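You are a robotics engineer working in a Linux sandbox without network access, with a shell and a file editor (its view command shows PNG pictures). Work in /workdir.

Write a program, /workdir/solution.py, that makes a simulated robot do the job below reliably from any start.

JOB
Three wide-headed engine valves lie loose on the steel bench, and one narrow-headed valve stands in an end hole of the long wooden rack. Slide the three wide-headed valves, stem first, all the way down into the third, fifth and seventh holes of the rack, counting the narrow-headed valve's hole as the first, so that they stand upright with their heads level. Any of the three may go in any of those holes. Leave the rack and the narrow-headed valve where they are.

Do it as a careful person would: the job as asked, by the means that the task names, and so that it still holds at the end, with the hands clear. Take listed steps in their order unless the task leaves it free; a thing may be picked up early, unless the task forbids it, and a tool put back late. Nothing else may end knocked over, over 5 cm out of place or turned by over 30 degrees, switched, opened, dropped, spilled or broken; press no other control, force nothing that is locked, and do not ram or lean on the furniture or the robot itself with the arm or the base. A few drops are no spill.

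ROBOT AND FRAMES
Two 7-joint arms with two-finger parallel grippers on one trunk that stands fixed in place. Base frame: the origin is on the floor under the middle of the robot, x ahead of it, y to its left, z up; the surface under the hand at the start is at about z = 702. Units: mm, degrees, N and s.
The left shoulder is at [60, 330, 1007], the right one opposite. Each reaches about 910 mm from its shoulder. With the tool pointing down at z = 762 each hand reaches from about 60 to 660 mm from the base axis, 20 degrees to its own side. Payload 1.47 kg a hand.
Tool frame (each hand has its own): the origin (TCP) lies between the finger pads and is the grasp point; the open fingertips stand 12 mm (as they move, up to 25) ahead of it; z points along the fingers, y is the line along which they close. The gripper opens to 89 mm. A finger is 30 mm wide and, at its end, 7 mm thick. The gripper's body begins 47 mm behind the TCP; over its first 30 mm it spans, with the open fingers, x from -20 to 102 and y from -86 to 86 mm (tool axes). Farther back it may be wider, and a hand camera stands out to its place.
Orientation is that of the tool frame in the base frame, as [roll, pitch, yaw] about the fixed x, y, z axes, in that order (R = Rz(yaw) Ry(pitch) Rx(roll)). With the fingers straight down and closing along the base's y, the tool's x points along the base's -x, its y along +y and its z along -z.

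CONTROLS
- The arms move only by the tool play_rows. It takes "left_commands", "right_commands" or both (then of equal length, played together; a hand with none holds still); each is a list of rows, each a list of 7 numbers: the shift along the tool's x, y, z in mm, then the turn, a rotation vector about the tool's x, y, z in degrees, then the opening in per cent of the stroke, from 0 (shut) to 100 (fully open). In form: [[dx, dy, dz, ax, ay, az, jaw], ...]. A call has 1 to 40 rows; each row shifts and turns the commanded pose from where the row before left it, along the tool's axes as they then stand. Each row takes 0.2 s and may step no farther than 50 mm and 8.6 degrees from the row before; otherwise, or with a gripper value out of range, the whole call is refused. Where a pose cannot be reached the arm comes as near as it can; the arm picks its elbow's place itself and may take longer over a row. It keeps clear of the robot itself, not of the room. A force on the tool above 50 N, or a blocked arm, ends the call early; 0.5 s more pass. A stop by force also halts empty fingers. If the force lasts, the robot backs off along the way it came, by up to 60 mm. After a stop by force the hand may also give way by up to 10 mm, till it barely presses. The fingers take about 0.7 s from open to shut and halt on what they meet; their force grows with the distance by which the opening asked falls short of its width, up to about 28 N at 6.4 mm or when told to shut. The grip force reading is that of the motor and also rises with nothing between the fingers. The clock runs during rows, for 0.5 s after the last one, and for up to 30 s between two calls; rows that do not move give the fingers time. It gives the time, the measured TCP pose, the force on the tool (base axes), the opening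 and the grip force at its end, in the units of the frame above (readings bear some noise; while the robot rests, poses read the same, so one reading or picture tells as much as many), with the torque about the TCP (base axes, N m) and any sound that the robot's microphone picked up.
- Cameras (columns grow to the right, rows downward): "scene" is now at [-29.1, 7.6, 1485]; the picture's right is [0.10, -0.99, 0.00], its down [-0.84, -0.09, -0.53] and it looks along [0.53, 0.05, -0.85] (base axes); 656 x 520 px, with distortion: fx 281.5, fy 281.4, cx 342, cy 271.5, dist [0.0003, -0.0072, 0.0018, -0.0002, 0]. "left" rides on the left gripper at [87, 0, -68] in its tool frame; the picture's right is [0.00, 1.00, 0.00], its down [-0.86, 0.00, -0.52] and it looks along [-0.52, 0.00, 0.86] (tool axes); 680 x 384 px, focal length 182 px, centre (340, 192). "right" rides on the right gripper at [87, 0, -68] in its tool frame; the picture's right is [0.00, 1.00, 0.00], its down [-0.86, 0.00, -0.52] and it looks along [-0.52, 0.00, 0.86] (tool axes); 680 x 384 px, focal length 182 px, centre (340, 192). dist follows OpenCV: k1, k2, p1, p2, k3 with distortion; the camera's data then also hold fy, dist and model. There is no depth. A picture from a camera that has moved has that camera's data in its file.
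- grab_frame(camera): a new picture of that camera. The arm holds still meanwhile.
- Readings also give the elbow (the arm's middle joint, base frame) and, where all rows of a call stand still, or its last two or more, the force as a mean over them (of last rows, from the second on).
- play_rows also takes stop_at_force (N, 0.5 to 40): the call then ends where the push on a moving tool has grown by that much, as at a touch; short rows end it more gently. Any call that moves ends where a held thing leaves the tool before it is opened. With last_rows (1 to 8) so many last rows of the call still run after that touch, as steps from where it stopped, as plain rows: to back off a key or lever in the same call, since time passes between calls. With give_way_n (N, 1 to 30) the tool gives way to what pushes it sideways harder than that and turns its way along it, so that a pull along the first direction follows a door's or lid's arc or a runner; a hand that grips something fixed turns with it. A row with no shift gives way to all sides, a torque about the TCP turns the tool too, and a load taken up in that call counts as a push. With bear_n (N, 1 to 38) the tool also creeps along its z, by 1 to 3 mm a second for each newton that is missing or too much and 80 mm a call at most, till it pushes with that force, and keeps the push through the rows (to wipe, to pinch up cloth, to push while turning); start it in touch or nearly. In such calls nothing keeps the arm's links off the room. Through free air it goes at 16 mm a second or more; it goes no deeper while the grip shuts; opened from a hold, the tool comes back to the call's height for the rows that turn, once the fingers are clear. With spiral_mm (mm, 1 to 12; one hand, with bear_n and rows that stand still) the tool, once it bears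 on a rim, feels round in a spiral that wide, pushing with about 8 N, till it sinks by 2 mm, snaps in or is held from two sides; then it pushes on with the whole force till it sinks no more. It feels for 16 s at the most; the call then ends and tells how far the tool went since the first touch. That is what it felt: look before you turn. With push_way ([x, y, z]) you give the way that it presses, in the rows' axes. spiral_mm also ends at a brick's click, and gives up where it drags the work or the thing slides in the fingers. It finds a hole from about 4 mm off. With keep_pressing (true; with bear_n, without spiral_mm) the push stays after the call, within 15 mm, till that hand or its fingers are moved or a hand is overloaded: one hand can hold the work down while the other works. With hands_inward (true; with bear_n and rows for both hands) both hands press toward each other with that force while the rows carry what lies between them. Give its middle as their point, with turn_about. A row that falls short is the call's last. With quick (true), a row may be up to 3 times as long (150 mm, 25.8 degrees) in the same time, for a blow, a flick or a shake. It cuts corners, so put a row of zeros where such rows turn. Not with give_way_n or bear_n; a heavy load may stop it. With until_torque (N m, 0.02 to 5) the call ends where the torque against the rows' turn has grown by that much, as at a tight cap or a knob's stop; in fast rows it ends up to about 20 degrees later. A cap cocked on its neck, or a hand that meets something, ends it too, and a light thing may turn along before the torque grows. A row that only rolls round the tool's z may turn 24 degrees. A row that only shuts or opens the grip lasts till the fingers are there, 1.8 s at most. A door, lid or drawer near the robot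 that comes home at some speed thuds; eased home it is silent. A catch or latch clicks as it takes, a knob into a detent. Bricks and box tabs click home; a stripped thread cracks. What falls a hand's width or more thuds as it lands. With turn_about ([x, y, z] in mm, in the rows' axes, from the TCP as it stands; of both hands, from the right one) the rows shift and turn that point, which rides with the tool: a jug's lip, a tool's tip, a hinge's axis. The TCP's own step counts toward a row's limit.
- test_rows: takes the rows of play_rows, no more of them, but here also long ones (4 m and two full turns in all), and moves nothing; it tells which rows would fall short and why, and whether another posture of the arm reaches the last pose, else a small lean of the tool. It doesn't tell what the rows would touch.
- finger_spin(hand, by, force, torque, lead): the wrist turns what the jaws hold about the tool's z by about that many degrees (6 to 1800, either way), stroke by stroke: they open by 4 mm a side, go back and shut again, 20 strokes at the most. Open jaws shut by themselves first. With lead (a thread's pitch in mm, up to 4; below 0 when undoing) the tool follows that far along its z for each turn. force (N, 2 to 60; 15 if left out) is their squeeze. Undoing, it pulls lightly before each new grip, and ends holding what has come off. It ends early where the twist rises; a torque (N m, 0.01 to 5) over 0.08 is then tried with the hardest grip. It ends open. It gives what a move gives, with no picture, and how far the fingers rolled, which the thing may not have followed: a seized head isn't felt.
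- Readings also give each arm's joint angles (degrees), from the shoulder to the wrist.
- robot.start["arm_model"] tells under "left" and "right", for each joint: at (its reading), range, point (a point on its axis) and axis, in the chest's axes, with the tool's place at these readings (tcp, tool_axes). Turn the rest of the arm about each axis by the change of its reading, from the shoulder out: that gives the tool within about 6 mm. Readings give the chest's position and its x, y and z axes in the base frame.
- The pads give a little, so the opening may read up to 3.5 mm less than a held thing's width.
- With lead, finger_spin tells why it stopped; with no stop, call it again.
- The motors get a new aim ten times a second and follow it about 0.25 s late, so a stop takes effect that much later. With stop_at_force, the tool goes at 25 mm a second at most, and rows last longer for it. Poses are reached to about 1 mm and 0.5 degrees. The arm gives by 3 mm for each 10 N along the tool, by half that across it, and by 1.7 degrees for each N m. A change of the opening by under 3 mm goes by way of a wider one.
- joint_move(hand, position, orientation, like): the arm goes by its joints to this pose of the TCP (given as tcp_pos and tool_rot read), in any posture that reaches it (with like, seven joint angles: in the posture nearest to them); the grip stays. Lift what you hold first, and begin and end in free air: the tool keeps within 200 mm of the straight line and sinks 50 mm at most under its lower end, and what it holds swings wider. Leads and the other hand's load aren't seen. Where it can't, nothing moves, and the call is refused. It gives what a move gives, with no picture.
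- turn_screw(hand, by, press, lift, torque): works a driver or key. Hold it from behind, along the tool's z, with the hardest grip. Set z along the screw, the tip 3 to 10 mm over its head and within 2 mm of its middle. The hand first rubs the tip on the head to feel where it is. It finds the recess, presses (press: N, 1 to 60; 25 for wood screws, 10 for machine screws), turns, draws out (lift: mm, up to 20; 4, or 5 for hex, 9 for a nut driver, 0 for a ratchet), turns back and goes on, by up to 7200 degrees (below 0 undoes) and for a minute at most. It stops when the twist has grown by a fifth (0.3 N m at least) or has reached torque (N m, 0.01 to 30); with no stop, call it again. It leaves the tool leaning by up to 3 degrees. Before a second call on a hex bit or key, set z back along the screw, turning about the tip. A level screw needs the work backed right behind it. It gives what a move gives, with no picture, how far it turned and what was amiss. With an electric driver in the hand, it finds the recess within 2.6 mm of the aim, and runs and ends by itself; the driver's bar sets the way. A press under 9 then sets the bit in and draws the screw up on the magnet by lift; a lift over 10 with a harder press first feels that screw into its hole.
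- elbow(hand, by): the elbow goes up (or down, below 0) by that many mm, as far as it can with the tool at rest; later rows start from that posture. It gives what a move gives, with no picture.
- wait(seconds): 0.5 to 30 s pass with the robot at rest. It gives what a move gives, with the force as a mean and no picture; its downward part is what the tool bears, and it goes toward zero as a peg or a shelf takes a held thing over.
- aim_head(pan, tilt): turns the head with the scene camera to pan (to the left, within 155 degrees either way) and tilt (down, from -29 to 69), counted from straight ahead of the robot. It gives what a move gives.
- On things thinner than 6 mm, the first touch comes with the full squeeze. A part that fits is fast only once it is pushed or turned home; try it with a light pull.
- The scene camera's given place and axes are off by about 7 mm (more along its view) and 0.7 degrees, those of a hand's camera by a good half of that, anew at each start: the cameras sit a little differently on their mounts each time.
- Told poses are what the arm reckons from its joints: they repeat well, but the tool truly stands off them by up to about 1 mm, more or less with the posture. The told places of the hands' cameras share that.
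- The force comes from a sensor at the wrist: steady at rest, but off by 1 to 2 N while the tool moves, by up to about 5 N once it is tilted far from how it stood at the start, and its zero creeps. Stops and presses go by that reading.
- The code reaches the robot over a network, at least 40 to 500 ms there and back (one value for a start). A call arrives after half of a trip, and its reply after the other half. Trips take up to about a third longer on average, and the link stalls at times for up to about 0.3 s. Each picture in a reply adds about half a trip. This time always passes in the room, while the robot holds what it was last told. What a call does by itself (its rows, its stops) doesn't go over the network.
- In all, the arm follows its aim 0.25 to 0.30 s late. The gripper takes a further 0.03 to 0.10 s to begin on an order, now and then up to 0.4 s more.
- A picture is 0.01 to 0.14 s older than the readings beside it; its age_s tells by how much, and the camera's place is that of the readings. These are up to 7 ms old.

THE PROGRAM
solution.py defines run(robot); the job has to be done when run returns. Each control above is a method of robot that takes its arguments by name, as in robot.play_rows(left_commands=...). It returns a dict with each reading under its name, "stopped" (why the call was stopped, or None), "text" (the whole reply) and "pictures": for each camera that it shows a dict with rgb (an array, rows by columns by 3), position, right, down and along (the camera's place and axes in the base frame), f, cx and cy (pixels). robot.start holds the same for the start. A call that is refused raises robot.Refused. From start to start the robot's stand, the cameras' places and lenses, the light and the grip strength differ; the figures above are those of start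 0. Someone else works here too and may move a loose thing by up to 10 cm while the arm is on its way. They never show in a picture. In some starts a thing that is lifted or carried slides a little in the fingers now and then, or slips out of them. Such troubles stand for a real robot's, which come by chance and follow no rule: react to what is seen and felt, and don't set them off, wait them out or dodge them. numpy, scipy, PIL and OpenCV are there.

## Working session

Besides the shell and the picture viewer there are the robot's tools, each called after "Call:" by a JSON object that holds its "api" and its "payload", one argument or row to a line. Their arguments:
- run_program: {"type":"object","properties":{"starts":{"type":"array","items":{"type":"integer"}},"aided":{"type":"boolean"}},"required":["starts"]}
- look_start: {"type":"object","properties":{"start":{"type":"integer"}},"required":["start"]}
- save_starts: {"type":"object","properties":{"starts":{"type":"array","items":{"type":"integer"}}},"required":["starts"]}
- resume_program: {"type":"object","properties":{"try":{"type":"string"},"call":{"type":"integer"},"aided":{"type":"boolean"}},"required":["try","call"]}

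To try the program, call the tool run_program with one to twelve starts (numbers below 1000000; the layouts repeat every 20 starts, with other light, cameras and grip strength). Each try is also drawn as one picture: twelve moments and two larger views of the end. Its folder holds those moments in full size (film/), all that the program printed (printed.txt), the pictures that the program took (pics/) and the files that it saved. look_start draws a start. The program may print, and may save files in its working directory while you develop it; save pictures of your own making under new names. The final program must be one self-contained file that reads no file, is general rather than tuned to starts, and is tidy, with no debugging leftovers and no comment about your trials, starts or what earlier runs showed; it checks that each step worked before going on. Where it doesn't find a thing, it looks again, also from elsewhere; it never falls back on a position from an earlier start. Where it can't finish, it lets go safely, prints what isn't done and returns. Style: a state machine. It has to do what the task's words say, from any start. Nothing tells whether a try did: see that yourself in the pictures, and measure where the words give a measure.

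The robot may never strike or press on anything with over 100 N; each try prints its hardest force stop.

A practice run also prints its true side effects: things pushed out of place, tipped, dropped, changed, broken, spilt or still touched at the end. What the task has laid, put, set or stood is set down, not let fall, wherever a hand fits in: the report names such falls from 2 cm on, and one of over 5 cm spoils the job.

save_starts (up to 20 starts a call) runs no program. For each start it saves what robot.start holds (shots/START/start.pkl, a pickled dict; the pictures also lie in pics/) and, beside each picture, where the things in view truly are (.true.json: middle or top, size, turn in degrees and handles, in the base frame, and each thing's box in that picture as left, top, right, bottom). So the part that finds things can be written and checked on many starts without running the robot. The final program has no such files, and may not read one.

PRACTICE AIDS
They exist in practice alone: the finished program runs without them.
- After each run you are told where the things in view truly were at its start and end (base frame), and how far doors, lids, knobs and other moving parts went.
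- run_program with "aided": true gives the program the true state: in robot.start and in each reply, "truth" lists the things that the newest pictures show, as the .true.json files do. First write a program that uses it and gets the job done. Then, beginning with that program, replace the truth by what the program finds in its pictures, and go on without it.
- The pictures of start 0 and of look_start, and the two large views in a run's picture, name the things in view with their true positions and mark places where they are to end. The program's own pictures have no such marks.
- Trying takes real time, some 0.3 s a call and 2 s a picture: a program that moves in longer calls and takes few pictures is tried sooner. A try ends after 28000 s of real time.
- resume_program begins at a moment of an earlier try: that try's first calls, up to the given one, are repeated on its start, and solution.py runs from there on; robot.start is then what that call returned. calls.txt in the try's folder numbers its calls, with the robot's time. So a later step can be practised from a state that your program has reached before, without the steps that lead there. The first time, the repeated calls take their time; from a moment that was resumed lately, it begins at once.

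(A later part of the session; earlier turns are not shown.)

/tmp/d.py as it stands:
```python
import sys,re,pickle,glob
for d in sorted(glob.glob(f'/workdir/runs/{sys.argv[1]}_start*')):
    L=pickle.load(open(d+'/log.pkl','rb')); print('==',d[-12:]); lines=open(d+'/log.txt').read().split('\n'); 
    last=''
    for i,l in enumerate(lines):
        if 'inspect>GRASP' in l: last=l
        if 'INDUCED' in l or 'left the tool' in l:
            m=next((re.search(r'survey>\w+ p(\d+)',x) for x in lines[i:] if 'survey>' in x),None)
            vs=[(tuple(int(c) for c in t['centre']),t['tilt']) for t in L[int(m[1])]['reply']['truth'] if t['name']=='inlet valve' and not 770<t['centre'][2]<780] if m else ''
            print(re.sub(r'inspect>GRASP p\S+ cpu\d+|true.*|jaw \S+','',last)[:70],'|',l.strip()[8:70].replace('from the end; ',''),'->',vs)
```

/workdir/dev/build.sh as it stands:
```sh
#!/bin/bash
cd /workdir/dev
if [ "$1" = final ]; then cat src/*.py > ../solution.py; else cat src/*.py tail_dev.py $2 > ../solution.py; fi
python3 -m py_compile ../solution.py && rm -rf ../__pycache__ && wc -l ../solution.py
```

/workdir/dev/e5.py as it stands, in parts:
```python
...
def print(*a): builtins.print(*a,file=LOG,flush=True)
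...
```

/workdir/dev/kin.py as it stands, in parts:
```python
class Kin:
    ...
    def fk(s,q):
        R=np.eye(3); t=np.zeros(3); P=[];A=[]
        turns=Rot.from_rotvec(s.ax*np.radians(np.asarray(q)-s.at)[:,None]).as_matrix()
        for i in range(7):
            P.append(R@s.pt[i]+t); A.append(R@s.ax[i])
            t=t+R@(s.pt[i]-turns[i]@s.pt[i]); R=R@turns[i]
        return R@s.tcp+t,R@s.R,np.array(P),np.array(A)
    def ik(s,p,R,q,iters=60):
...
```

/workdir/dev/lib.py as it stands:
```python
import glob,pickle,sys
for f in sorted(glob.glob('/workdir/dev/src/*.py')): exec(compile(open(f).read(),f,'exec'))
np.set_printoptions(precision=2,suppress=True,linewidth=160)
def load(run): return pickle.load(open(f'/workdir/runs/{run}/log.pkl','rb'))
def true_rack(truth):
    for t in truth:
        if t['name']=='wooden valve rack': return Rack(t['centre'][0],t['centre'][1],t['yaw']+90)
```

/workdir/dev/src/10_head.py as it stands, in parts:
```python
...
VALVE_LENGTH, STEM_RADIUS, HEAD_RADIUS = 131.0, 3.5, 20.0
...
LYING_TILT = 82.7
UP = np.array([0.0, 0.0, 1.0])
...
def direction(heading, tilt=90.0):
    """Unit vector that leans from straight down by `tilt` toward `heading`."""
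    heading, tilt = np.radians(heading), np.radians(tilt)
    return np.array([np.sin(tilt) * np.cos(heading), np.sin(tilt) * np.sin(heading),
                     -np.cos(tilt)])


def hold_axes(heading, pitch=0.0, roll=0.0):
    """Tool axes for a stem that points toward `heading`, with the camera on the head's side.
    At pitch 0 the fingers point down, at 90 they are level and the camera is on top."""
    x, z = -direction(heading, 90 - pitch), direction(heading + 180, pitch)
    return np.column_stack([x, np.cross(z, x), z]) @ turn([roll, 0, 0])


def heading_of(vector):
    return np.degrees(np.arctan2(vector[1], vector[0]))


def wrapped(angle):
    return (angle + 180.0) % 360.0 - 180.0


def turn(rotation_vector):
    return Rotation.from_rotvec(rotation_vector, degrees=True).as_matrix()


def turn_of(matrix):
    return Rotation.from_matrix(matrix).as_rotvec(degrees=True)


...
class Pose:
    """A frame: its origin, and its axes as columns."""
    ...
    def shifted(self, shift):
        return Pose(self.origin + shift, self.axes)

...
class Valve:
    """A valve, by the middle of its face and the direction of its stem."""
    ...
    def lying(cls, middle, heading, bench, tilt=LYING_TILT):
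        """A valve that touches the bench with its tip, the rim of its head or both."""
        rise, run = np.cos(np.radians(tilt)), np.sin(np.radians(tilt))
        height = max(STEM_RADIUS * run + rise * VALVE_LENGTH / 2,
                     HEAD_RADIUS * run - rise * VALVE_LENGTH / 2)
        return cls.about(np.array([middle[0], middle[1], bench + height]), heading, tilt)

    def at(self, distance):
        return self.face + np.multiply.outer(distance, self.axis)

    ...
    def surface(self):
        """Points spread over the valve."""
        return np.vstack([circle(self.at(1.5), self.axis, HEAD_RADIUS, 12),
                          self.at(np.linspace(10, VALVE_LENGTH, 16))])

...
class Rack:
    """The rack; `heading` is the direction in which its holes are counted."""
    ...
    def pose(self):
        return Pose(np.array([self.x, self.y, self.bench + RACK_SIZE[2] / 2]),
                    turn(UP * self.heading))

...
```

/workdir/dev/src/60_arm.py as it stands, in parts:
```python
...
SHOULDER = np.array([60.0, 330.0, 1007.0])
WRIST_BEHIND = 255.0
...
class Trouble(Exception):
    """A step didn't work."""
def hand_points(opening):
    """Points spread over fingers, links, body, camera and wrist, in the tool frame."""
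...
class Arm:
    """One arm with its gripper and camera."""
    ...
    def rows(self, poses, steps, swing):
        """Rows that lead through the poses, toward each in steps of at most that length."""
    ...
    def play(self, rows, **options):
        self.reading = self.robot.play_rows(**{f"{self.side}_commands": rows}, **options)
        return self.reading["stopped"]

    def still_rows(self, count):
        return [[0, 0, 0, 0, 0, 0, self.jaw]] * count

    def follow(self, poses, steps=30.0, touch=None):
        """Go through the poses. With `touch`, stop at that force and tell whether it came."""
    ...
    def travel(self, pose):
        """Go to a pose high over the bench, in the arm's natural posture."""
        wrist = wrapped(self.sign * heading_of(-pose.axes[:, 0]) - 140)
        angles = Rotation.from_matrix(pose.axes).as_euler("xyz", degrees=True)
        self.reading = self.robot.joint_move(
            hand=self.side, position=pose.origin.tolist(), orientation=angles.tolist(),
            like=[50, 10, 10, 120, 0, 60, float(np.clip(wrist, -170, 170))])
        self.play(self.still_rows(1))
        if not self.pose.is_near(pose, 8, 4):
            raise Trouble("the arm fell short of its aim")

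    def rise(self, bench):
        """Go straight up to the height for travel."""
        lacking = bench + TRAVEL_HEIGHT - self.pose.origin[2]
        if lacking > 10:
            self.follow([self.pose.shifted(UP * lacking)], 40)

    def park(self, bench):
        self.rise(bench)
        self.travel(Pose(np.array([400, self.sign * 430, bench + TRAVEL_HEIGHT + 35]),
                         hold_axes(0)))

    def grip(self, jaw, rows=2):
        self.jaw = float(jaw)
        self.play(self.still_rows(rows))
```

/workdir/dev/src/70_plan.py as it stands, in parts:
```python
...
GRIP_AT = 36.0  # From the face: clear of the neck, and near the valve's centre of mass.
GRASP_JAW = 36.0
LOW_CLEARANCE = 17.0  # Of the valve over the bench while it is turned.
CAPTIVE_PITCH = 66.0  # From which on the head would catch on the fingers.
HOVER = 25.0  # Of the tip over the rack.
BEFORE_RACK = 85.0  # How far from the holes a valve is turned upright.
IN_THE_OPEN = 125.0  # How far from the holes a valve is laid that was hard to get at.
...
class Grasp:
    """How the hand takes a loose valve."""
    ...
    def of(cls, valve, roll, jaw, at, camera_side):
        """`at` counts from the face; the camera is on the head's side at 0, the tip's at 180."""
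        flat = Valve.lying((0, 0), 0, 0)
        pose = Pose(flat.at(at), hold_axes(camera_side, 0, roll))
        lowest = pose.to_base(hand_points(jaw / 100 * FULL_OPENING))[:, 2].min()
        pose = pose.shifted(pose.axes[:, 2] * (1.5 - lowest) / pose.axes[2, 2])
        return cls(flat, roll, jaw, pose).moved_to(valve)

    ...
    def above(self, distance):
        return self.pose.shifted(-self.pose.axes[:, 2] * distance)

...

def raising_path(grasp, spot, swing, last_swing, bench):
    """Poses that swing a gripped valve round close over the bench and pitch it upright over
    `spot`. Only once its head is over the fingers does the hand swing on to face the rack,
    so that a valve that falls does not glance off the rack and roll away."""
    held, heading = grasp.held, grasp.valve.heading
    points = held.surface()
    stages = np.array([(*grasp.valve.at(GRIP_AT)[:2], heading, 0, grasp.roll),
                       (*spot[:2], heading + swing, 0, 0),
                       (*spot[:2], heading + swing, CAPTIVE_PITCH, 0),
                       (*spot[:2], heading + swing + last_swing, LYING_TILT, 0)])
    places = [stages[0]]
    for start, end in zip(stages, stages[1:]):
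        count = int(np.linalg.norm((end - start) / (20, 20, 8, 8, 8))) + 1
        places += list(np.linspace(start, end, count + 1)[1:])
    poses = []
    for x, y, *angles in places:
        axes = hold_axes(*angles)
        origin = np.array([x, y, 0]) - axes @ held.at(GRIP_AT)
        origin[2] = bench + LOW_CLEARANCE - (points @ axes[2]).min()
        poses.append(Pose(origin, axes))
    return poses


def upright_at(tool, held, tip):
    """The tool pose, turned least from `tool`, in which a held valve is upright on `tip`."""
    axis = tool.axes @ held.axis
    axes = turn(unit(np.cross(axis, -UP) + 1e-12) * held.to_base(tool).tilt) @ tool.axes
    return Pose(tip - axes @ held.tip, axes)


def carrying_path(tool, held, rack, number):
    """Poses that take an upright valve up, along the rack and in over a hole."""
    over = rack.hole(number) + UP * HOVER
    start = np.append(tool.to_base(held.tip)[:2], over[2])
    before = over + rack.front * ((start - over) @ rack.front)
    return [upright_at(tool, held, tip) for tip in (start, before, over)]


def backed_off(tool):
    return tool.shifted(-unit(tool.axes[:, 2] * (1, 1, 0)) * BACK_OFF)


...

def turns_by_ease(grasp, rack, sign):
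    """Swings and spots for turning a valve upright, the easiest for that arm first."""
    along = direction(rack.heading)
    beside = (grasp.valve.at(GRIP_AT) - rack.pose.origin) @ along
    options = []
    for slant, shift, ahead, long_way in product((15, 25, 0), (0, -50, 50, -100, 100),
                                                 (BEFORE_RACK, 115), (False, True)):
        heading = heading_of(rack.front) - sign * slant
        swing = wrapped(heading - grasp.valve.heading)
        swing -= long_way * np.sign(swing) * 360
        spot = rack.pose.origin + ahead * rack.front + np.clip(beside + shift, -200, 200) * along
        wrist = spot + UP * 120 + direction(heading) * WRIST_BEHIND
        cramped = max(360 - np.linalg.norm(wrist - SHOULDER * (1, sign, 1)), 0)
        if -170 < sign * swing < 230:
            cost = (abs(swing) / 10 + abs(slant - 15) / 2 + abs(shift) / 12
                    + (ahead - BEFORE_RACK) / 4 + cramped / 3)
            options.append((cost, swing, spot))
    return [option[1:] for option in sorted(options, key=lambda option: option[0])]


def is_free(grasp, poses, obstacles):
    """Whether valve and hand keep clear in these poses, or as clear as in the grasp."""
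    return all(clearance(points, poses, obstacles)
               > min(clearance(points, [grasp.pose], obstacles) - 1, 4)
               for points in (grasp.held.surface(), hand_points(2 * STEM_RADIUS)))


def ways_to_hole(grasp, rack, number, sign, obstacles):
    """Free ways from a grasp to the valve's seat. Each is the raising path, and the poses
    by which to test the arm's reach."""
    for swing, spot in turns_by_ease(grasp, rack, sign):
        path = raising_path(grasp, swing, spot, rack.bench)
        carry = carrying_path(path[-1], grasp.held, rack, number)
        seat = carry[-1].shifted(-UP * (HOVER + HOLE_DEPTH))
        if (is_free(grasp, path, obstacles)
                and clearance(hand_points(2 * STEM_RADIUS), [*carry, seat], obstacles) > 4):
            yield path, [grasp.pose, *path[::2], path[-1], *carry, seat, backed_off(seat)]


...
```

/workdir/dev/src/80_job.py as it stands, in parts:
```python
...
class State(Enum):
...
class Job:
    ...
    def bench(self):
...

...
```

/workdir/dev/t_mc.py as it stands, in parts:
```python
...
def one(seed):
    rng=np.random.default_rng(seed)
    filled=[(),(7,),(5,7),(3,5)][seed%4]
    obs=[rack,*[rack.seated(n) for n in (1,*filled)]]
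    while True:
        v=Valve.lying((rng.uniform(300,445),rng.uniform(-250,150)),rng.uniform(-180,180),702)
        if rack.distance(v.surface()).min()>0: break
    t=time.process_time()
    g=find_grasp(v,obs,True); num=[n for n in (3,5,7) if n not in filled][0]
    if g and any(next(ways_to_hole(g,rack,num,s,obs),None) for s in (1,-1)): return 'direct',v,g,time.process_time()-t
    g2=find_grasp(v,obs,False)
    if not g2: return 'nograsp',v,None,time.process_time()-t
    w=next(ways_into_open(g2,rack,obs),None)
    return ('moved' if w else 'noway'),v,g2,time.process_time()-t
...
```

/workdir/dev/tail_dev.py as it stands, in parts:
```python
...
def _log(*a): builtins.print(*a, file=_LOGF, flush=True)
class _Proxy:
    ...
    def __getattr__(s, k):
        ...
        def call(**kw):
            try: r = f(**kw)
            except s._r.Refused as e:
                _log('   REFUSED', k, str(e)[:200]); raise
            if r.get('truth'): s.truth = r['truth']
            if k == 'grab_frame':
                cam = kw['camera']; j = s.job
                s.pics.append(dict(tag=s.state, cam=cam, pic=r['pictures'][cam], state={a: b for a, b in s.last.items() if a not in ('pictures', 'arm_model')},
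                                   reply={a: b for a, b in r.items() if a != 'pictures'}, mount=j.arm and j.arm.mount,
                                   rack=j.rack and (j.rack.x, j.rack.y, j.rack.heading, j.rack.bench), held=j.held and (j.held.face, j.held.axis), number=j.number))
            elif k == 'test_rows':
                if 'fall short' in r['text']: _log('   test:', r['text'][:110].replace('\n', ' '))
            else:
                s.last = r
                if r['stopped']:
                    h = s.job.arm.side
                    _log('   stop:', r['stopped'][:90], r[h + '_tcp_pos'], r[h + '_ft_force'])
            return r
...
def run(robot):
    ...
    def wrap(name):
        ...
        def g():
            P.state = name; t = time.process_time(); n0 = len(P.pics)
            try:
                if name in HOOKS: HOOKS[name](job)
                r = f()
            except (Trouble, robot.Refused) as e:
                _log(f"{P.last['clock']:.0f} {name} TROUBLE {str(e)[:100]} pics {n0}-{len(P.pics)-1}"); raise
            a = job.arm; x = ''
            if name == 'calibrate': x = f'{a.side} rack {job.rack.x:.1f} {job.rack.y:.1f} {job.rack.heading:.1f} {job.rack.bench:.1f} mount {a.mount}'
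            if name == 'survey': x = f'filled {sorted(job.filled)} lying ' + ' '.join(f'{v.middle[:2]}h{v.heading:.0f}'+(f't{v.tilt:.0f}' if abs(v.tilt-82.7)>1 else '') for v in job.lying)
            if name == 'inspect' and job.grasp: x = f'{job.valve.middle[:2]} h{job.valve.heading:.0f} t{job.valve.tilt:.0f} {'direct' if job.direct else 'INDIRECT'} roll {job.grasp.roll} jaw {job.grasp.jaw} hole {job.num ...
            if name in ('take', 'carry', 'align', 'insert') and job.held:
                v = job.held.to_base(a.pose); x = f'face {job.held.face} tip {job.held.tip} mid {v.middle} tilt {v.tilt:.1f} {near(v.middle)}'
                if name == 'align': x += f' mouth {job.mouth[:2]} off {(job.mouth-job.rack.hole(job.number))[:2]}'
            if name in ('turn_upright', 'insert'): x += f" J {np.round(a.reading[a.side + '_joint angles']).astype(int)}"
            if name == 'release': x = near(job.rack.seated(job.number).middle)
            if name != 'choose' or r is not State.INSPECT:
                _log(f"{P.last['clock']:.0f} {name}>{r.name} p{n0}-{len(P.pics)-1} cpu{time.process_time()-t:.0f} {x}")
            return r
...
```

```bash
cd /workdir/dev; python3 - <<'E'
p='src/70_plan.py'; s=open(p).read()
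a=s.index('def raising_path'); b=s.index('def upright_at')
s=s[:a]+'''def raising_path(grasp, swing, spot, sign, bench):
    """Poses that swing a gripped valve alongside the rack at `spot`, roll the hand round
    the stem till level fingers point at the rack, and turn the head up over them. While
    the valve could fall out of the fingers, it stays flat and close over the bench."""
    held, heading = grasp.held, grasp.valve.heading
    points = np.vstack([held.surface(), hand_points(2 * STEM_RADIUS)])
    stages = np.array([(*grasp.valve.at(GRIP_AT)[:2], heading, grasp.roll, 0),
                       (*spot[:2], heading + swing, sign * 20, 0),
                       (*spot[:2], heading + swing, sign * LYING_TILT, 0),
                       (*spot[:2], heading + swing, sign * LYING_TILT, -sign * 90)])
    places = [stages[0]]
    for start, end in zip(stages, stages[1:]):
        count = int(np.linalg.norm((end - start) / (20, 20, 8, 8, 8))) + 1
        places += list(np.linspace(start, end, count + 1)[1:])
    poses = []
    for x, y, heading, roll, spin in places:
        axes = hold_axes(heading, 0, roll) @ turn([0, 0, spin])
        origin = np.array([x, y, 0]) - axes @ held.at(GRIP_AT)
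        origin[2] = bench + LOW_CLEARANCE - (points @ axes[2]).min()
        poses.append(Pose(origin, axes))
    return poses


'''+s[b:]
s=s.replace("CAPTIVE_PITCH = 66.0  # From which on the head would catch on the fingers.\n","")
s=s.replace("BEFORE_RACK = 85.0","BEFORE_RACK = 95.0").replace("(BEFORE_RACK, 115), (False","(BEFORE_RACK, 120), (False")
s=s.replace("LOW_CLEARANCE = 17.0  # Of the valve over the bench while it is turned.","LOW_CLEARANCE = 17.0  # Of valve and hand over the bench while the valve is turned.")
s=s.replace("swing = wrapped(heading - grasp.valve.heading)","swing = wrapped(heading - sign * 90 - grasp.valve.heading)")
s=s.replace("if -170 < sign * swing < 230:","if -260 < sign * swing < 140:")
s=s.replace("path = raising_path(grasp, swing, spot, rack.bench)","path = raising_path(grasp, swing, spot, sign, rack.bench)")
open(p,'w').write(s)
E
cat > x_map.py <<'E'

def run(robot):
    np.set_printoptions(precision=0, suppress=True, linewidth=200)
    rack = Rack(480, -52, 270)
    for side, cases in (('left', ((-173, 7), (-53, 5), (-3, 4))), ('right', ((67, 3),))):
        arm = Arm(robot, side); s = arm.sign
        other = Arm(robot, 'right' if s > 0 else 'left')
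        if s < 0: other.reading = last
        other.park(702); arm.reading = other.reading
        for vy, hole in cases:
            arm.grip(36)
            v = Valve.lying((354, vy), 2, 702); g = Grasp.of(v, 0, 36, 36, 0)
            arm.travel(g.above(240)); arm.follow([g.above(75)], 35)
            _log(side, 'valve', vy, arm.reading[side + '_joint angles'])
            for sy in (vy, vy - s * 50):
                for D in (95, 120):
                    path = raising_path(g, s * 75 - 2, np.array([480 - D, sy, 0]), s, 702)
                    carry = carrying_path(path[-1], g.held, rack, hole); seat = carry[-1].shifted(-UP * 67)
                    test = [g.pose, *path[::2], path[-1], *carry, seat, backed_off(seat)]
                    text = robot.test_rows(**{side + '_commands': arm.rows(test, np.inf, np.inf)})['text']
                    _log(' ', sy, D, len(test), text[text.find('fall short'):][:130] if 'fall short' in text else 'ok')
            arm.grip(8)
            sy = vy if vy != -173 else -255
            path = [p.shifted(UP * 50) for p in raising_path(g, s * 75 - 2, np.array([385, sy, 0]), s, 702)]
            n = len(path); _log('  played', n)
            try:
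                for a, b in ((0, n - 20), (n - 20, n - 16), (n - 16, n - 12), (n - 12, n - 6), (n - 6, n)):
                    t = arm.reading['clock']; arm.follow(path[a:b]); _log('     ', b - a, round(arm.reading['clock'] - t, 1), np.array(arm.reading[side + '_joint angles']), np.array(arm.reading[side + '_elbow']))
                    if vy == -173 and b in (n - 16, n - 12):
                        here = arm.pose
                        arm.follow([here.shifted(-UP * 45)], 10); arm.follow([here.shifted(-UP * 90)], 2, touch=4)
                        _log('        touch after', here.origin[2] - arm.pose.origin[2] - 50, 'below the path', arm.pose.origin, arm.reading[side + '_ft_force'], arm.reading[side + '_moment'])
                        arm.follow([here], 15)
            except Trouble as e: _log('     ', e, np.array(arm.reading[side + '_joint angles']))
            arm.rise(702); last = arm.reading
E
./build.sh dev x_map.py
```

```text
1574 ../solution.py
```

Call:
{"api": "run_program", "payload": {
  "starts": [3],
  "aided": true
}}

```text
start 3: the program ran to its end; ended at 117 s after 67 calls; force stops 0; side effects: none; picture: runs/014_start3/film.png
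truly, at the start (base frame, mm): inlet valve middle [354.0, 67.0, 714.0], turned -64.0 degrees; rack hole 3 top [480.0, 20.0, 710.0], turned 180.0 degrees; inlet valve middle [354.0, -53.0, 714.0], turned -64.0 degrees; rack hole 5 top [480.0, -76.0, 710.0], turned 180.0 degrees; inlet valve middle [354.0, -173.0, 714.0], turned -64.0 degrees; rack hole 7 top [480.0, -172.0, 710.0], turned 180.0 degrees; exhaust valve middle [480.0, 116.0, 775.0], turned 180.0 degrees; cam bearing cap middle [563.0, 109.0, 713.0], turned 179.0 degrees; cam bearing cap middle [567.0, 67.0, 713.0], turned 179.0 degrees; cam bearing cap middle [568.0, 151.0, 713.0], turned -179.0 degrees; cam bearing cap middle [565.0, 25.0, 713.0], turned 180.0 degrees; cam bearing cap middle [565.0, 193.0, 713.0], turned -178.0 degrees; valve stem seal middle [534.0, 246.0, 712.0], turned 180.0 degrees; wooden valve rack middle [480.0, -52.0, 727.0], turned 180.0 degrees; valve stem seal middle [565.0, 246.0, 712.0], turned 180.0 degrees; spring retainer middle [670.0, 92.0, 710.0], turned 180.0 degrees
truly, at the end (base frame, mm): inlet valve middle [354.0, 67.0, 714.0], turned -64.0 degrees; rack hole 3 top [480.0, 20.0, 710.0], turned 180.0 degrees; inlet valve middle [354.0, -53.0, 714.0], turned -64.0 degrees; rack hole 5 top [480.0, -76.0, 710.0], turned 180.0 degrees; inlet valve middle [354.0, -173.0, 714.0], turned -64.0 degrees; rack hole 7 top [480.0, -172.0, 710.0], turned 180.0 degrees; exhaust valve middle [480.0, 116.0, 775.0], turned 180.0 degrees; wooden valve rack middle [480.0, -52.0, 727.0], turned 180.0 degrees; wire brush middle [530.0, 475.0, 722.0], turned -90.0 degrees; cam bearing cap middle [567.0, 67.0, 713.0], turned 179.0 degrees; cam bearing cap middle [563.0, 109.0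, 713.0], turned 179.0 degrees; cam bearing cap middle [565.0, 25.0, 713.0], turned 180.0 degrees; cam bearing cap middle [568.0, 151.0, 713.0], turned -179.0 degrees; cam bearing cap middle [565.0, 193.0, 713.0], turned -178.0 degrees; valve stem seal middle [534.0, 294.0, 712.0], turned 180.0 degrees; valve stem seal middle [534.0, 246.0, 712.0], turned 180.0 degrees
truly, parts that move: fourth valve guide slides from 0 (shut) to 1 (open) mm: 0 at the start, 0 to 0 on the way, 0 at the end; fifth valve guide slides from 0 (shut) to 1 (open) mm: 0 at the start, 0 to 0 on the way, 0 at the end; third valve guide slides from 0 (shut) to 1 (open) mm: 0 at the start, 0 to 0 on the way, 0 at the end; sixth valve guide slides from 0 (shut) to 1 (open) mm: 0 at the start, 0 to 0 on the way, 0 at the end; second valve guide slides from 0 (shut) to 1 (open) mm: 0 at the start, 0 to 0 on the way, 0 at the end
```

```bash
cd /workdir; cut -c1-170 runs/014_start3/log.txt
```

```text
left valve -173 [55.6, 30.6, 7.5, 103.8, -5.5, 45.8, -112.1]
  -173 95 23 ok
  -173 120 23 ok
  -223 95 23 ok
  -223 120 23 ok
  played 32
      12 3.5 [ 80.  43. -19.  92.  -4.  34. -34.] [ 117.  100. 1187.]
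      4 1.8 [115.  59. -55. 106. -19.  10.   1.] [ -13.   69. 1130.]
        touch after 16.700000000000045 below the path [ 376. -253.  726.] [-0.4, -0.5, 0.7] [0.03, 0.0, 0.03]
      4 2.6 [123.  68. -59. 102. -72.  31.  60.] [ -57.   69. 1090.]
      the arm fell short of its aim [120.  78. -54.  96. -69.  33.  64.]
left valve -53 [55.7, 14.3, -0.3, 128.9, 0.1, 36.9, -122.9]
  -53 95 23 ok
  -53 120 23 ok
  -103 95 23 ok
  -103 120 23 ok
  played 31
      11 3.2 [ 84.  18. -32. 136. -14.  14. -37.] [ 102.  201. 1272.]
      4 1.8 [132.  58. -70. 148. -16. -19.  -2.] [ -76.  106. 1148.]
      4 3.2 [120.  66. -36. 134.  75. -51. -69.] [ -55.   67. 1085.]
      the arm fell short of its aim [120.  66. -36. 134.  75. -51. -68.]
left valve -3 [56.6, 8.1, -5.0, 137.7, 1.1, 34.2, -127.3]
  -3 95 23 ok
  -3 120 23 ok
  -53 95 23 ok
  -53 120 23 ok
  played 31
      11 3.3 [ 79.  12. -32. 144. -26.  10. -32.] [ 107.  234. 1285.]
      4 1.8 [135.  70. -80. 153. -40. -32.  23.] [ -99.   96. 1098.]
      4 3.3 [124.  68. -39. 146.  67. -50. -54.] [ -75.   74. 1078.]
      6 2.2 [116.  62. -34. 146.  67. -60. -14.] [ -38.   67. 1105.]
      6 2.3 [110.  53. -30. 147.  66. -66.  23.] [  -4.   76. 1147.]
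right valve 67 [62.3, 15.8, -6.2, 126.8, 2.7, 37.5, -127.7]
  67 95 23 ok
  67 120 23 ok
  117 95 23 ok
  117 120 23 ok
  played 32
      12 3.5 [ 91.  21. -36. 134.  -4.  14. -44.] [  89. -185. 1265.]
      4 1.8 [131.  56. -66. 146.  -2. -17. -14.] [ -70. -106. 1154.]
      4 3.8 [ 79.  56.  -0. 127.  63. -84. -88.] [ 114.  -64. 1128.]
      6 2.2 [ 82.  54.  -4. 129.  64. -81. -42.] [ 102.  -66. 1139.]
      6 2.2 [ 79.  48.  -0. 131.  64. -82.  -1.] [ 110.  -81. 1162.]
```

```bash
cd /workdir/dev; cat > t_kin3.py <<'E'
exec(open('/workdir/dev/lib.py').read()); Rot=Rotation; exec(open('/workdir/dev/kin.py').read())
np.set_printoptions(precision=0,suppress=True,linewidth=150)
st=pickle.load(open('../shots/0/start.pkl','rb'))
K=Kin(st['arm_model']['left'],st['chest position'],st['chest axes'])
for like in ([20,40,50,120,-45,60,-90],[5,55,65,120,-65,75,-90]):
  for vy in (-173,-53,0):
    v=Valve.lying((354,vy),2,702); g=Grasp.of(v,0,36,36,0)
    path=raising_path(g,73,np.array([385,vy,0]),1,702)
    q,e=K.ik(g.above(240).origin,g.pose.axes,like)
    print('--',vy,len(path),q)
    n=len(path)
    for i,p in enumerate([g.above(100),g.pose,*path]):
        q,e=K.ik(p.origin,p.axes,q,20); P=K.fk(q)[2]
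        if i in(1,n-19,n-15,n-11,n+1): print(i,q,'e%.3f'%e,'wrist',P[4],'elbow',P[3])
E
python3 t_kin3.py
```

```text
-- -173 31 [ 12.  37.  68.  90. -35.  77. -94.]
1 [ 20.  54.  50. 100. -52.  52. -84.] e0.000 wrist [330. -98. 975.] elbow [ 288.  203. 1150.]
12 [ 39.  39.  22. 107. -57.  32.  -2.] e0.000 wrist [317. -76. 977.] elbow [ 220.  174. 1204.]
16 [  69.   38.   -2.  114. -101.   38.   53.] e0.000 wrist [239. -87. 945.] elbow [ 142.  125. 1207.]
20 [  87.   45.  -11.  116. -110.   68.   75.] e0.000 wrist [152. -90. 881.] elbow [  81.   86. 1176.]
32 [  47.   43.   32.  121. -125.   89.  152.] e0.000 wrist [156. -74. 913.] elbow [ 198.  139. 1189.]
-- -53 31 [ -10.   -1.   65.  117.    1.   63. -124.]
1 [  8.  37.  46. 126. -46.  36. -90.] e0.000 wrist [322.  22. 975.] elbow [ 257.  264. 1221.]
12 [ 28.  26.  21. 129. -67.  21.   3.] e0.000 wrist [323.  42. 979.] elbow [ 203.  233. 1249.]
16 [  52.   26.    8.  135. -120.   42.   66.] e0.000 wrist [241.  18. 951.] elbow [ 161.  188. 1248.]
20 [  76.   35.   -1.  139. -120.   79.   85.] e0.000 wrist [149.  17. 883.] elbow [ 114.  124. 1215.]
32 [  15.   46.   54.  146. -139.  105.  152.] e0.000 wrist [156.  46. 913.] elbow [ 274.  229. 1188.]
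-- 0 31 [  30.   -9.   20.  126.    4.   63. -130.]
1 [  23.   22.   25.  138.  -24.   24. -109.] e0.000 wrist [297.  70. 975.] elbow [ 194.  248. 1260.]
12 [ 38.  20.   4. 138. -66.  11.   1.] e0.000 wrist [321.  96. 979.] elbow [ 174.  235. 1265.]
16 [  55.   21.    1.  143. -127.   40.   73.] e0.000 wrist [240.  61. 954.] elbow [ 147.  203. 1262.]
20 [  76.   33.   -4.  147. -122.   81.   91.] e0.000 wrist [147.  62. 883.] elbow [ 112.  134. 1225.]
32 [   5.   45.   57.  155. -144.  108.  153.] e0.000 wrist [155.  98. 914.] elbow [ 284.  268. 1193.]
-- -173 31 [  9.  42.  75.  89. -41.  81. -90.]
1 [ 17.  57.  54. 100. -57.  55. -82.] e0.000 wrist [332. -98. 975.] elbow [ 299.  210. 1139.]
12 [ 37.  40.  25. 107. -59.  33.  -1.] e0.000 wrist [319. -76. 978.] elbow [ 225.  177. 1202.]
16 [  66.   38.    1.  114. -102.   39.   53.] e0.000 wrist [239. -86. 944.] elbow [ 148.  128. 1207.]
20 [  86.   45.  -10.  116. -110.   69.   75.] e0.000 wrist [152. -90. 881.] elbow [  84.   86. 1177.]
32 [  47.   43.   32.  121. -125.   89.  152.] e0.000 wrist [156. -74. 913.] elbow [ 198.  139. 1189.]
-- -53 31 [-26.  40.  99. 115. -41.  77. -92.]
1 [ -5.  49.  61. 124. -63.  48. -80.] e0.000 wrist [335.  21. 975.] elbow [ 302.  306. 1178.]
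12 [ 15.  29.  34. 128. -74.  26.   7.] e0.000 wrist [327.  41. 981.] elbow [ 227.  253. 1242.]
16 [  39.   27.   21.  136. -120.   47.   63.] e0.000 wrist [240.  22. 950.] elbow [ 185.  203. 1245.]
20 [  69.   35.    4.  139. -121.   82.   84.] e0.000 wrist [149.  19. 883.] elbow [ 131.  130. 1216.]
32 [  15.   46.   54.  146. -139.  105.  152.] e0.000 wrist [156.  46. 913.] elbow [ 274.  230. 1188.]
-- 0 31 [-39.  47. 109. 123. -45.  80. -91.]
1 [-18.  50.  66. 132. -69.  49. -80.] e0.000 wrist [335.  74. 975.] elbow [ 300.  357. 1181.]
12 [  2.  26.  42. 136. -82.  25.   9.] e0.000 wrist [330.  92. 982.] elbow [ 224.  290. 1252.]
16 [  21.   25.   34.  145. -128.   51.   65.] e0.000 wrist [240.  72. 951.] elbow [ 201.  243. 1255.]
20 [  60.   33.   10.  148. -126.   87.   87.] e0.000 wrist [148.  67. 883.] elbow [ 152.  149. 1225.]
32 [   4.   45.   57.  155. -145.  108.  153.] e0.000 wrist [155.  98. 914.] elbow [ 285.  268. 1192.]
```

```bash
cd /workdir/dev; cat > x_map.py <<'E'

def run(robot):
    np.set_printoptions(precision=0, suppress=True, linewidth=200)
    rack = Rack(480, -52, 270)
    side = 'left'; arm = Arm(robot, side); s = 1
    Arm(robot, 'right').park(702)
    arm.grip(8)
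    J = lambda: f"{np.array(arm.reading[side + '_joint angles'])} {np.array(arm.reading[side + '_elbow'])}"
    for like in ([5, 45, 65, 105, -45, 75], [-15, 70, 95, 105, -70, 90]):
        for vy in (-173, -53, -3):
            v = Valve.lying((354, vy), 2, 702); g = Grasp.of(v, 0, 36, 36, 0)
            p = g.above(240)
            arm.reading = robot.joint_move(hand=side, position=p.origin.tolist(), orientation=Rotation.from_matrix(p.axes).as_euler('xyz', degrees=True).tolist(), like=like + [-90])
            _log(like, 'valve', vy, J())
            arm.follow([g.above(75), g.above(45)], [35, 5]); _log('     down', J())
            path = [p.shifted(UP * 45) for p in raising_path(g, s * 75 - 2, np.array([385, vy, 0]), s, 702)]
            n = len(path)
            try:
                for a, b in ((0, n - 20), (n - 20, n - 16), (n - 16, n - 12), (n - 12, n)):
                    t = arm.reading['clock']; arm.follow(path[a:b]); _log('     ', b - a, round(arm.reading['clock'] - t, 1), J())
            except Trouble as e: _log('     ', e, J())
            arm.rise(702)
E
./build.sh dev x_map.py
```

```text
1561 ../solution.py
```

Call:
{"api": "run_program", "payload": {
  "starts": [3],
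  "aided": true
}}

```text
start 3: the program ran to its end; ended at 130 s after 45 calls; force stops 0; side effects: none; picture: runs/015_start3/film.png
truly, at the start (base frame, mm): inlet valve middle [354.0, 67.0, 714.0], turned -64.0 degrees; rack hole 3 top [480.0, 20.0, 710.0], turned 180.0 degrees; inlet valve middle [354.0, -53.0, 714.0], turned -64.0 degrees; rack hole 5 top [480.0, -76.0, 710.0], turned 180.0 degrees; inlet valve middle [354.0, -173.0, 714.0], turned -64.0 degrees; rack hole 7 top [480.0, -172.0, 710.0], turned 180.0 degrees; exhaust valve middle [480.0, 116.0, 775.0], turned 180.0 degrees; cam bearing cap middle [563.0, 109.0, 713.0], turned 179.0 degrees; cam bearing cap middle [567.0, 67.0, 713.0], turned 179.0 degrees; cam bearing cap middle [568.0, 151.0, 713.0], turned -179.0 degrees; cam bearing cap middle [565.0, 25.0, 713.0], turned 180.0 degrees; cam bearing cap middle [565.0, 193.0, 713.0], turned -178.0 degrees; valve stem seal middle [534.0, 246.0, 712.0], turned 180.0 degrees; wooden valve rack middle [480.0, -52.0, 727.0], turned 180.0 degrees; valve stem seal middle [565.0, 246.0, 712.0], turned 180.0 degrees; spring retainer middle [670.0, 92.0, 710.0], turned 180.0 degrees
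truly, at the end (base frame, mm): inlet valve middle [354.0, 67.0, 714.0], turned -64.0 degrees; rack hole 3 top [480.0, 20.0, 710.0], turned 180.0 degrees; inlet valve middle [354.0, -53.0, 714.0], turned -64.0 degrees; rack hole 5 top [480.0, -76.0, 710.0], turned 180.0 degrees; inlet valve middle [354.0, -173.0, 714.0], turned -64.0 degrees; rack hole 7 top [480.0, -172.0, 710.0], turned 180.0 degrees; exhaust valve middle [480.0, 116.0, 775.0], turned 180.0 degrees; wooden valve rack middle [480.0, -52.0, 727.0], turned 180.0 degrees; cam bearing cap middle [565.0, 25.0, 713.0], turned 180.0 degrees; cam bearing cap middle [567.0, 67.0, 713.0], turned 179.0 degrees; cam bearing cap middle [563.0, 109.0, 713.0], turned 179.0 degrees; cam bearing cap middle [568.0, 151.0, 713.0], turned -179.0 degrees; cam bearing cap middle [565.0, 193.0, 713.0], turned -178.0 degrees; valve stem seal middle [534.0, 246.0, 712.0], turned 180.0 degrees; wire hook middle [560.0, -625.0, 704.0], turned -155.0 degrees; valve stem seal middle [565.0, 246.0, 712.0], turned 180.0 degrees
truly, parts that move: fourth valve guide slides from 0 (shut) to 1 (open) mm: 0 at the start, 0 to 0 on the way, 0 at the end; fifth valve guide slides from 0 (shut) to 1 (open) mm: 0 at the start, 0 to 0 on the way, 0 at the end; third valve guide slides from 0 (shut) to 1 (open) mm: 0 at the start, 0 to 0 on the way, 0 at the end; sixth valve guide slides from 0 (shut) to 1 (open) mm: 0 at the start, 0 to 0 on the way, 0 at the end; second valve guide slides from 0 (shut) to 1 (open) mm: 0 at the start, 0 to 0 on the way, 0 at the end
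```

```bash
cd /workdir; cut -c1-170 runs/015_start3/log.txt
```

```text
[5, 45, 65, 105, -45, 75] valve -173 [ 11.  39.  71.  90. -37.  79. -92.] [ 245.  244. 1224.]
     down [ 16.  52.  57. 101. -52.  57. -84.] [ 287.  219. 1164.]
      11 3.4 [ 26.  38.  38. 108. -60.  41.  -2.] [ 235.  206. 1214.]
      4 1.8 [  45.   33.   25.  117. -103.   48.   45.] [ 187.  173. 1226.]
      4 1.9 [  59.   39.   19.  121. -120.   82.   65.] [ 159.  130. 1204.]
      12 3.4 [  48.   35.   31.  124. -121.   85.  149.] [ 177.  159. 1220.]
[5, 45, 65, 105, -45, 75] valve -53 [ -30.   27.   96.  116.  -28.   70. -101.] [ 197.  348. 1271.]
     down [ -5.  37.  61. 126. -48.  45. -89.] [ 261.  301. 1224.]
      11 3.3 [ 13.  21.  37. 131. -61.  26.  -4.] [ 193.  266. 1265.]
      4 1.8 [  30.   20.   30.  138. -115.   45.   55.] [ 169.  236. 1267.]
      4 1.8 [  44.   29.   28.  144. -126.   88.   74.] [ 175.  185. 1240.]
      12 3.5 [  30.   24.   42.  146. -125.   87.  158.] [ 175.  222. 1260.]
[5, 45, 65, 105, -45, 75] valve -3 [-35.  53. 109. 122. -49.  84. -87.] [ 271.  419. 1198.]
     down [-26.  58.  81. 132. -70.  63. -80.] [ 311.  396. 1154.]
      11 3.3 [-28.  45.  78. 137. -87.  50.   4.] [ 273.  386. 1208.]
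      4 1.8 [ -18.   37.   72.  149. -125.   63.   46.] [ 254.  340. 1233.]
      4 1.8 [   8.   41.   56.  154. -141.  105.   65.] [ 267.  258. 1208.]
      12 3.5 [ -15.   58.   73.  160. -155.  113.  134.] [ 320.  349. 1150.]
[-15, 70, 95, 105, -70, 90] valve -173 [  8.  50.  83.  88. -50.  86. -86.] [ 279.  248. 1191.]
     down [ 10.  62.  68. 100. -64.  66. -80.] [ 315.  235. 1127.]
      11 3.2 [ 13.  48.  58. 106. -75.  54.   3.] [ 282.  234. 1180.]
      4 1.9 [  27.   41.   46.  118. -109.   60.   41.] [ 239.  198. 1205.]
      4 1.8 [  43.   45.   37.  122. -127.   92.   60.] [ 212.  146. 1185.]
      12 3.4 [  28.   47.   53.  125. -132.   97.  142.] [ 247.  182. 1185.]
[-15, 70, 95, 105, -70, 90] valve -53 [-20.  62. 106. 113. -58.  92. -81.] [ 313.  368. 1160.]
     down [-17.  71.  83. 123. -77.  74. -75.] [ 342.  363. 1096.]
      11 3.2 [-21.  63.  82. 129. -94.  68.   6.] [ 325.  375. 1135.]
      4 1.9 [ -12.   53.   74.  142. -126.   77.   37.] [ 308.  333. 1171.]
      4 1.8 [   9.   51.   59.  147. -144.  109.   57.] [ 296.  249. 1170.]
      12 3.4 [  -6.   63.   72.  151. -154.  115.  131.] [ 332.  308. 1126.]
[-15, 70, 95, 105, -70, 90] valve -3 [-30.  63. 111. 120. -56.  93. -82.] [ 303.  416. 1156.]
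     down [-27.  71.  85. 131. -78.  74. -77.] [ 332.  412. 1097.]
      11 3.2 [-32.  64.  86. 137. -96.  68.   4.] [ 313.  427. 1131.]
      4 1.9 [ -25.   55.   78.  151. -132.   78.   36.] [ 305.  389. 1165.]
      4 1.8 [  -2.   51.   61.  156. -150.  111.   56.] [ 306.  292. 1170.]
      12 3.5 [ -15.   57.   72.  160. -154.  113.  136.] [ 318.  346. 1155.]
```

```bash
cd /workdir/dev; python3 - <<'E'
p='src/60_arm.py'; s=open(p).read()
s=s.replace('''        """Go to a pose high over the bench, in the arm's natural posture."""
        wrist = wrapped(self.sign * heading_of(-pose.axes[:, 0]) - 140)''','''        """Go to a pose high over the bench, with the elbow out: so the forearm's own roll
        can bring the fingers level."""
        wrist = wrapped(self.sign * heading_of(-pose.axes[:, 0]) - 100)''')
s=s.replace("like=[50, 10, 10, 120, 0, 60, float","like=[5, 45, 65, 105, -45, 75, float")
open(p,'w').write(s)
p='src/70_plan.py'; s=open(p).read()
a=s.index('def turns_by_ease'); b=s.index('def is_free')
s=s[:a]+'''def turns_by_ease(grasp, rack, sign):
    """Swings and spots for turning a valve upright, the easiest for that arm first."""
    along = direction(rack.heading)
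    beside = (grasp.valve.at(GRIP_AT) - rack.pose.origin) @ along
    asides = (np.clip(beside, -200, 200), *range(-200, 201, 50))
    options = []
    for slant, aside, ahead, long_way in product((15, 25), asides, (BEFORE_RACK, 120),
                                                 (False, True)):
        heading = heading_of(rack.front) - sign * slant
        swing = wrapped(heading - sign * 90 - grasp.valve.heading)
        swing -= long_way * np.sign(swing) * 360
        spot = rack.pose.origin + ahead * rack.front + aside * along
        wrist = spot + UP * 120 + direction(heading) * WRIST_BEHIND
        cramped = max(360 - np.linalg.norm(wrist - SHOULDER * (1, sign, 1)), 0)
        if -215 < sign * swing < 165:
            cost = (abs(swing) / 10 + slant / 2 + abs(aside - beside) / 12 + ahead / 4
                    + cramped / 3)
            options.append((cost, swing, spot))
    return [option[1:] for option in sorted(options, key=lambda option: option[0])]


'''+s[b:]
open(p,'w').write(s)
p='tail_dev.py'; s=open(p).read()
s=s.replace('''TROUBLE {str(e)[:100]} pics {n0}-{len(P.pics)-1}"); raise''','''TROUBLE {str(e)[:100]} pics {n0}-{len(P.pics)-1}")
                if 'short' in str(e): _log('      ', job.arm.pose.origin, job.arm.reading[job.arm.side + '_joint angles'], job.arm.reading['text'][:200].replace('\\n', ' '))
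                raise''')
open(p,'w').write(s)
E
cat > x_drop.py <<'E'

# ---- stress: let the valve go during the turn
import random
_rng = random.Random()
_drops = [0]
def _turn(self):
    arm = self.arm
    if _drops[0] < N_DROPS:
        _drops[0] += 1
        rows = arm.rows(self.path, 30, 8.4)
        k = len(rows) - _rng.randint(LOW, HIGH)
        n = 2 if k > len(rows) - 14 else 3
        arm.play(rows[:k] + [r[:6] + [14] for r in rows[k:k + n]] + rows[k + n:k + n + 2] + arm.still_rows(3))
        _log('   INDUCED at', len(rows) - k, 'from the end; opening', arm.opening, 'tcp', arm.pose.origin)
        if not arm.holds: raise Trouble('induced')
        near = int(np.argmin([np.linalg.norm(turn_of(arm.pose.axes.T @ p.axes)) for p in self.path]))
        arm.follow(self.path[near:])
    else:
        arm.follow(self.path)
    return State.CARRY
Job.turn_upright = _turn
N_DROPS, LOW, HIGH = 8, 10, 20
E
./build.sh dev x_drop.py; sed -i 's/g=find_grasp(v,obs,True)/g=find_grasp(v,obs,True)/' t_mc.py; OMP_NUM_THREADS=1 timeout 500 python3 t_mc.py; cp /tmp/d.py drops.py
```

```text
1565 ../solution.py
Counter({'direct': 378, 'moved': 22})
direct 0.1762238631243386 1.9818353300000027 Counter({0: 309, 12: 26, -12: 22, -22: 11, 22: 10})
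moved 0.7702222743181818 3.0685126730000007 Counter({0: 17, 40: 2, 28: 2, 15: 1})
```

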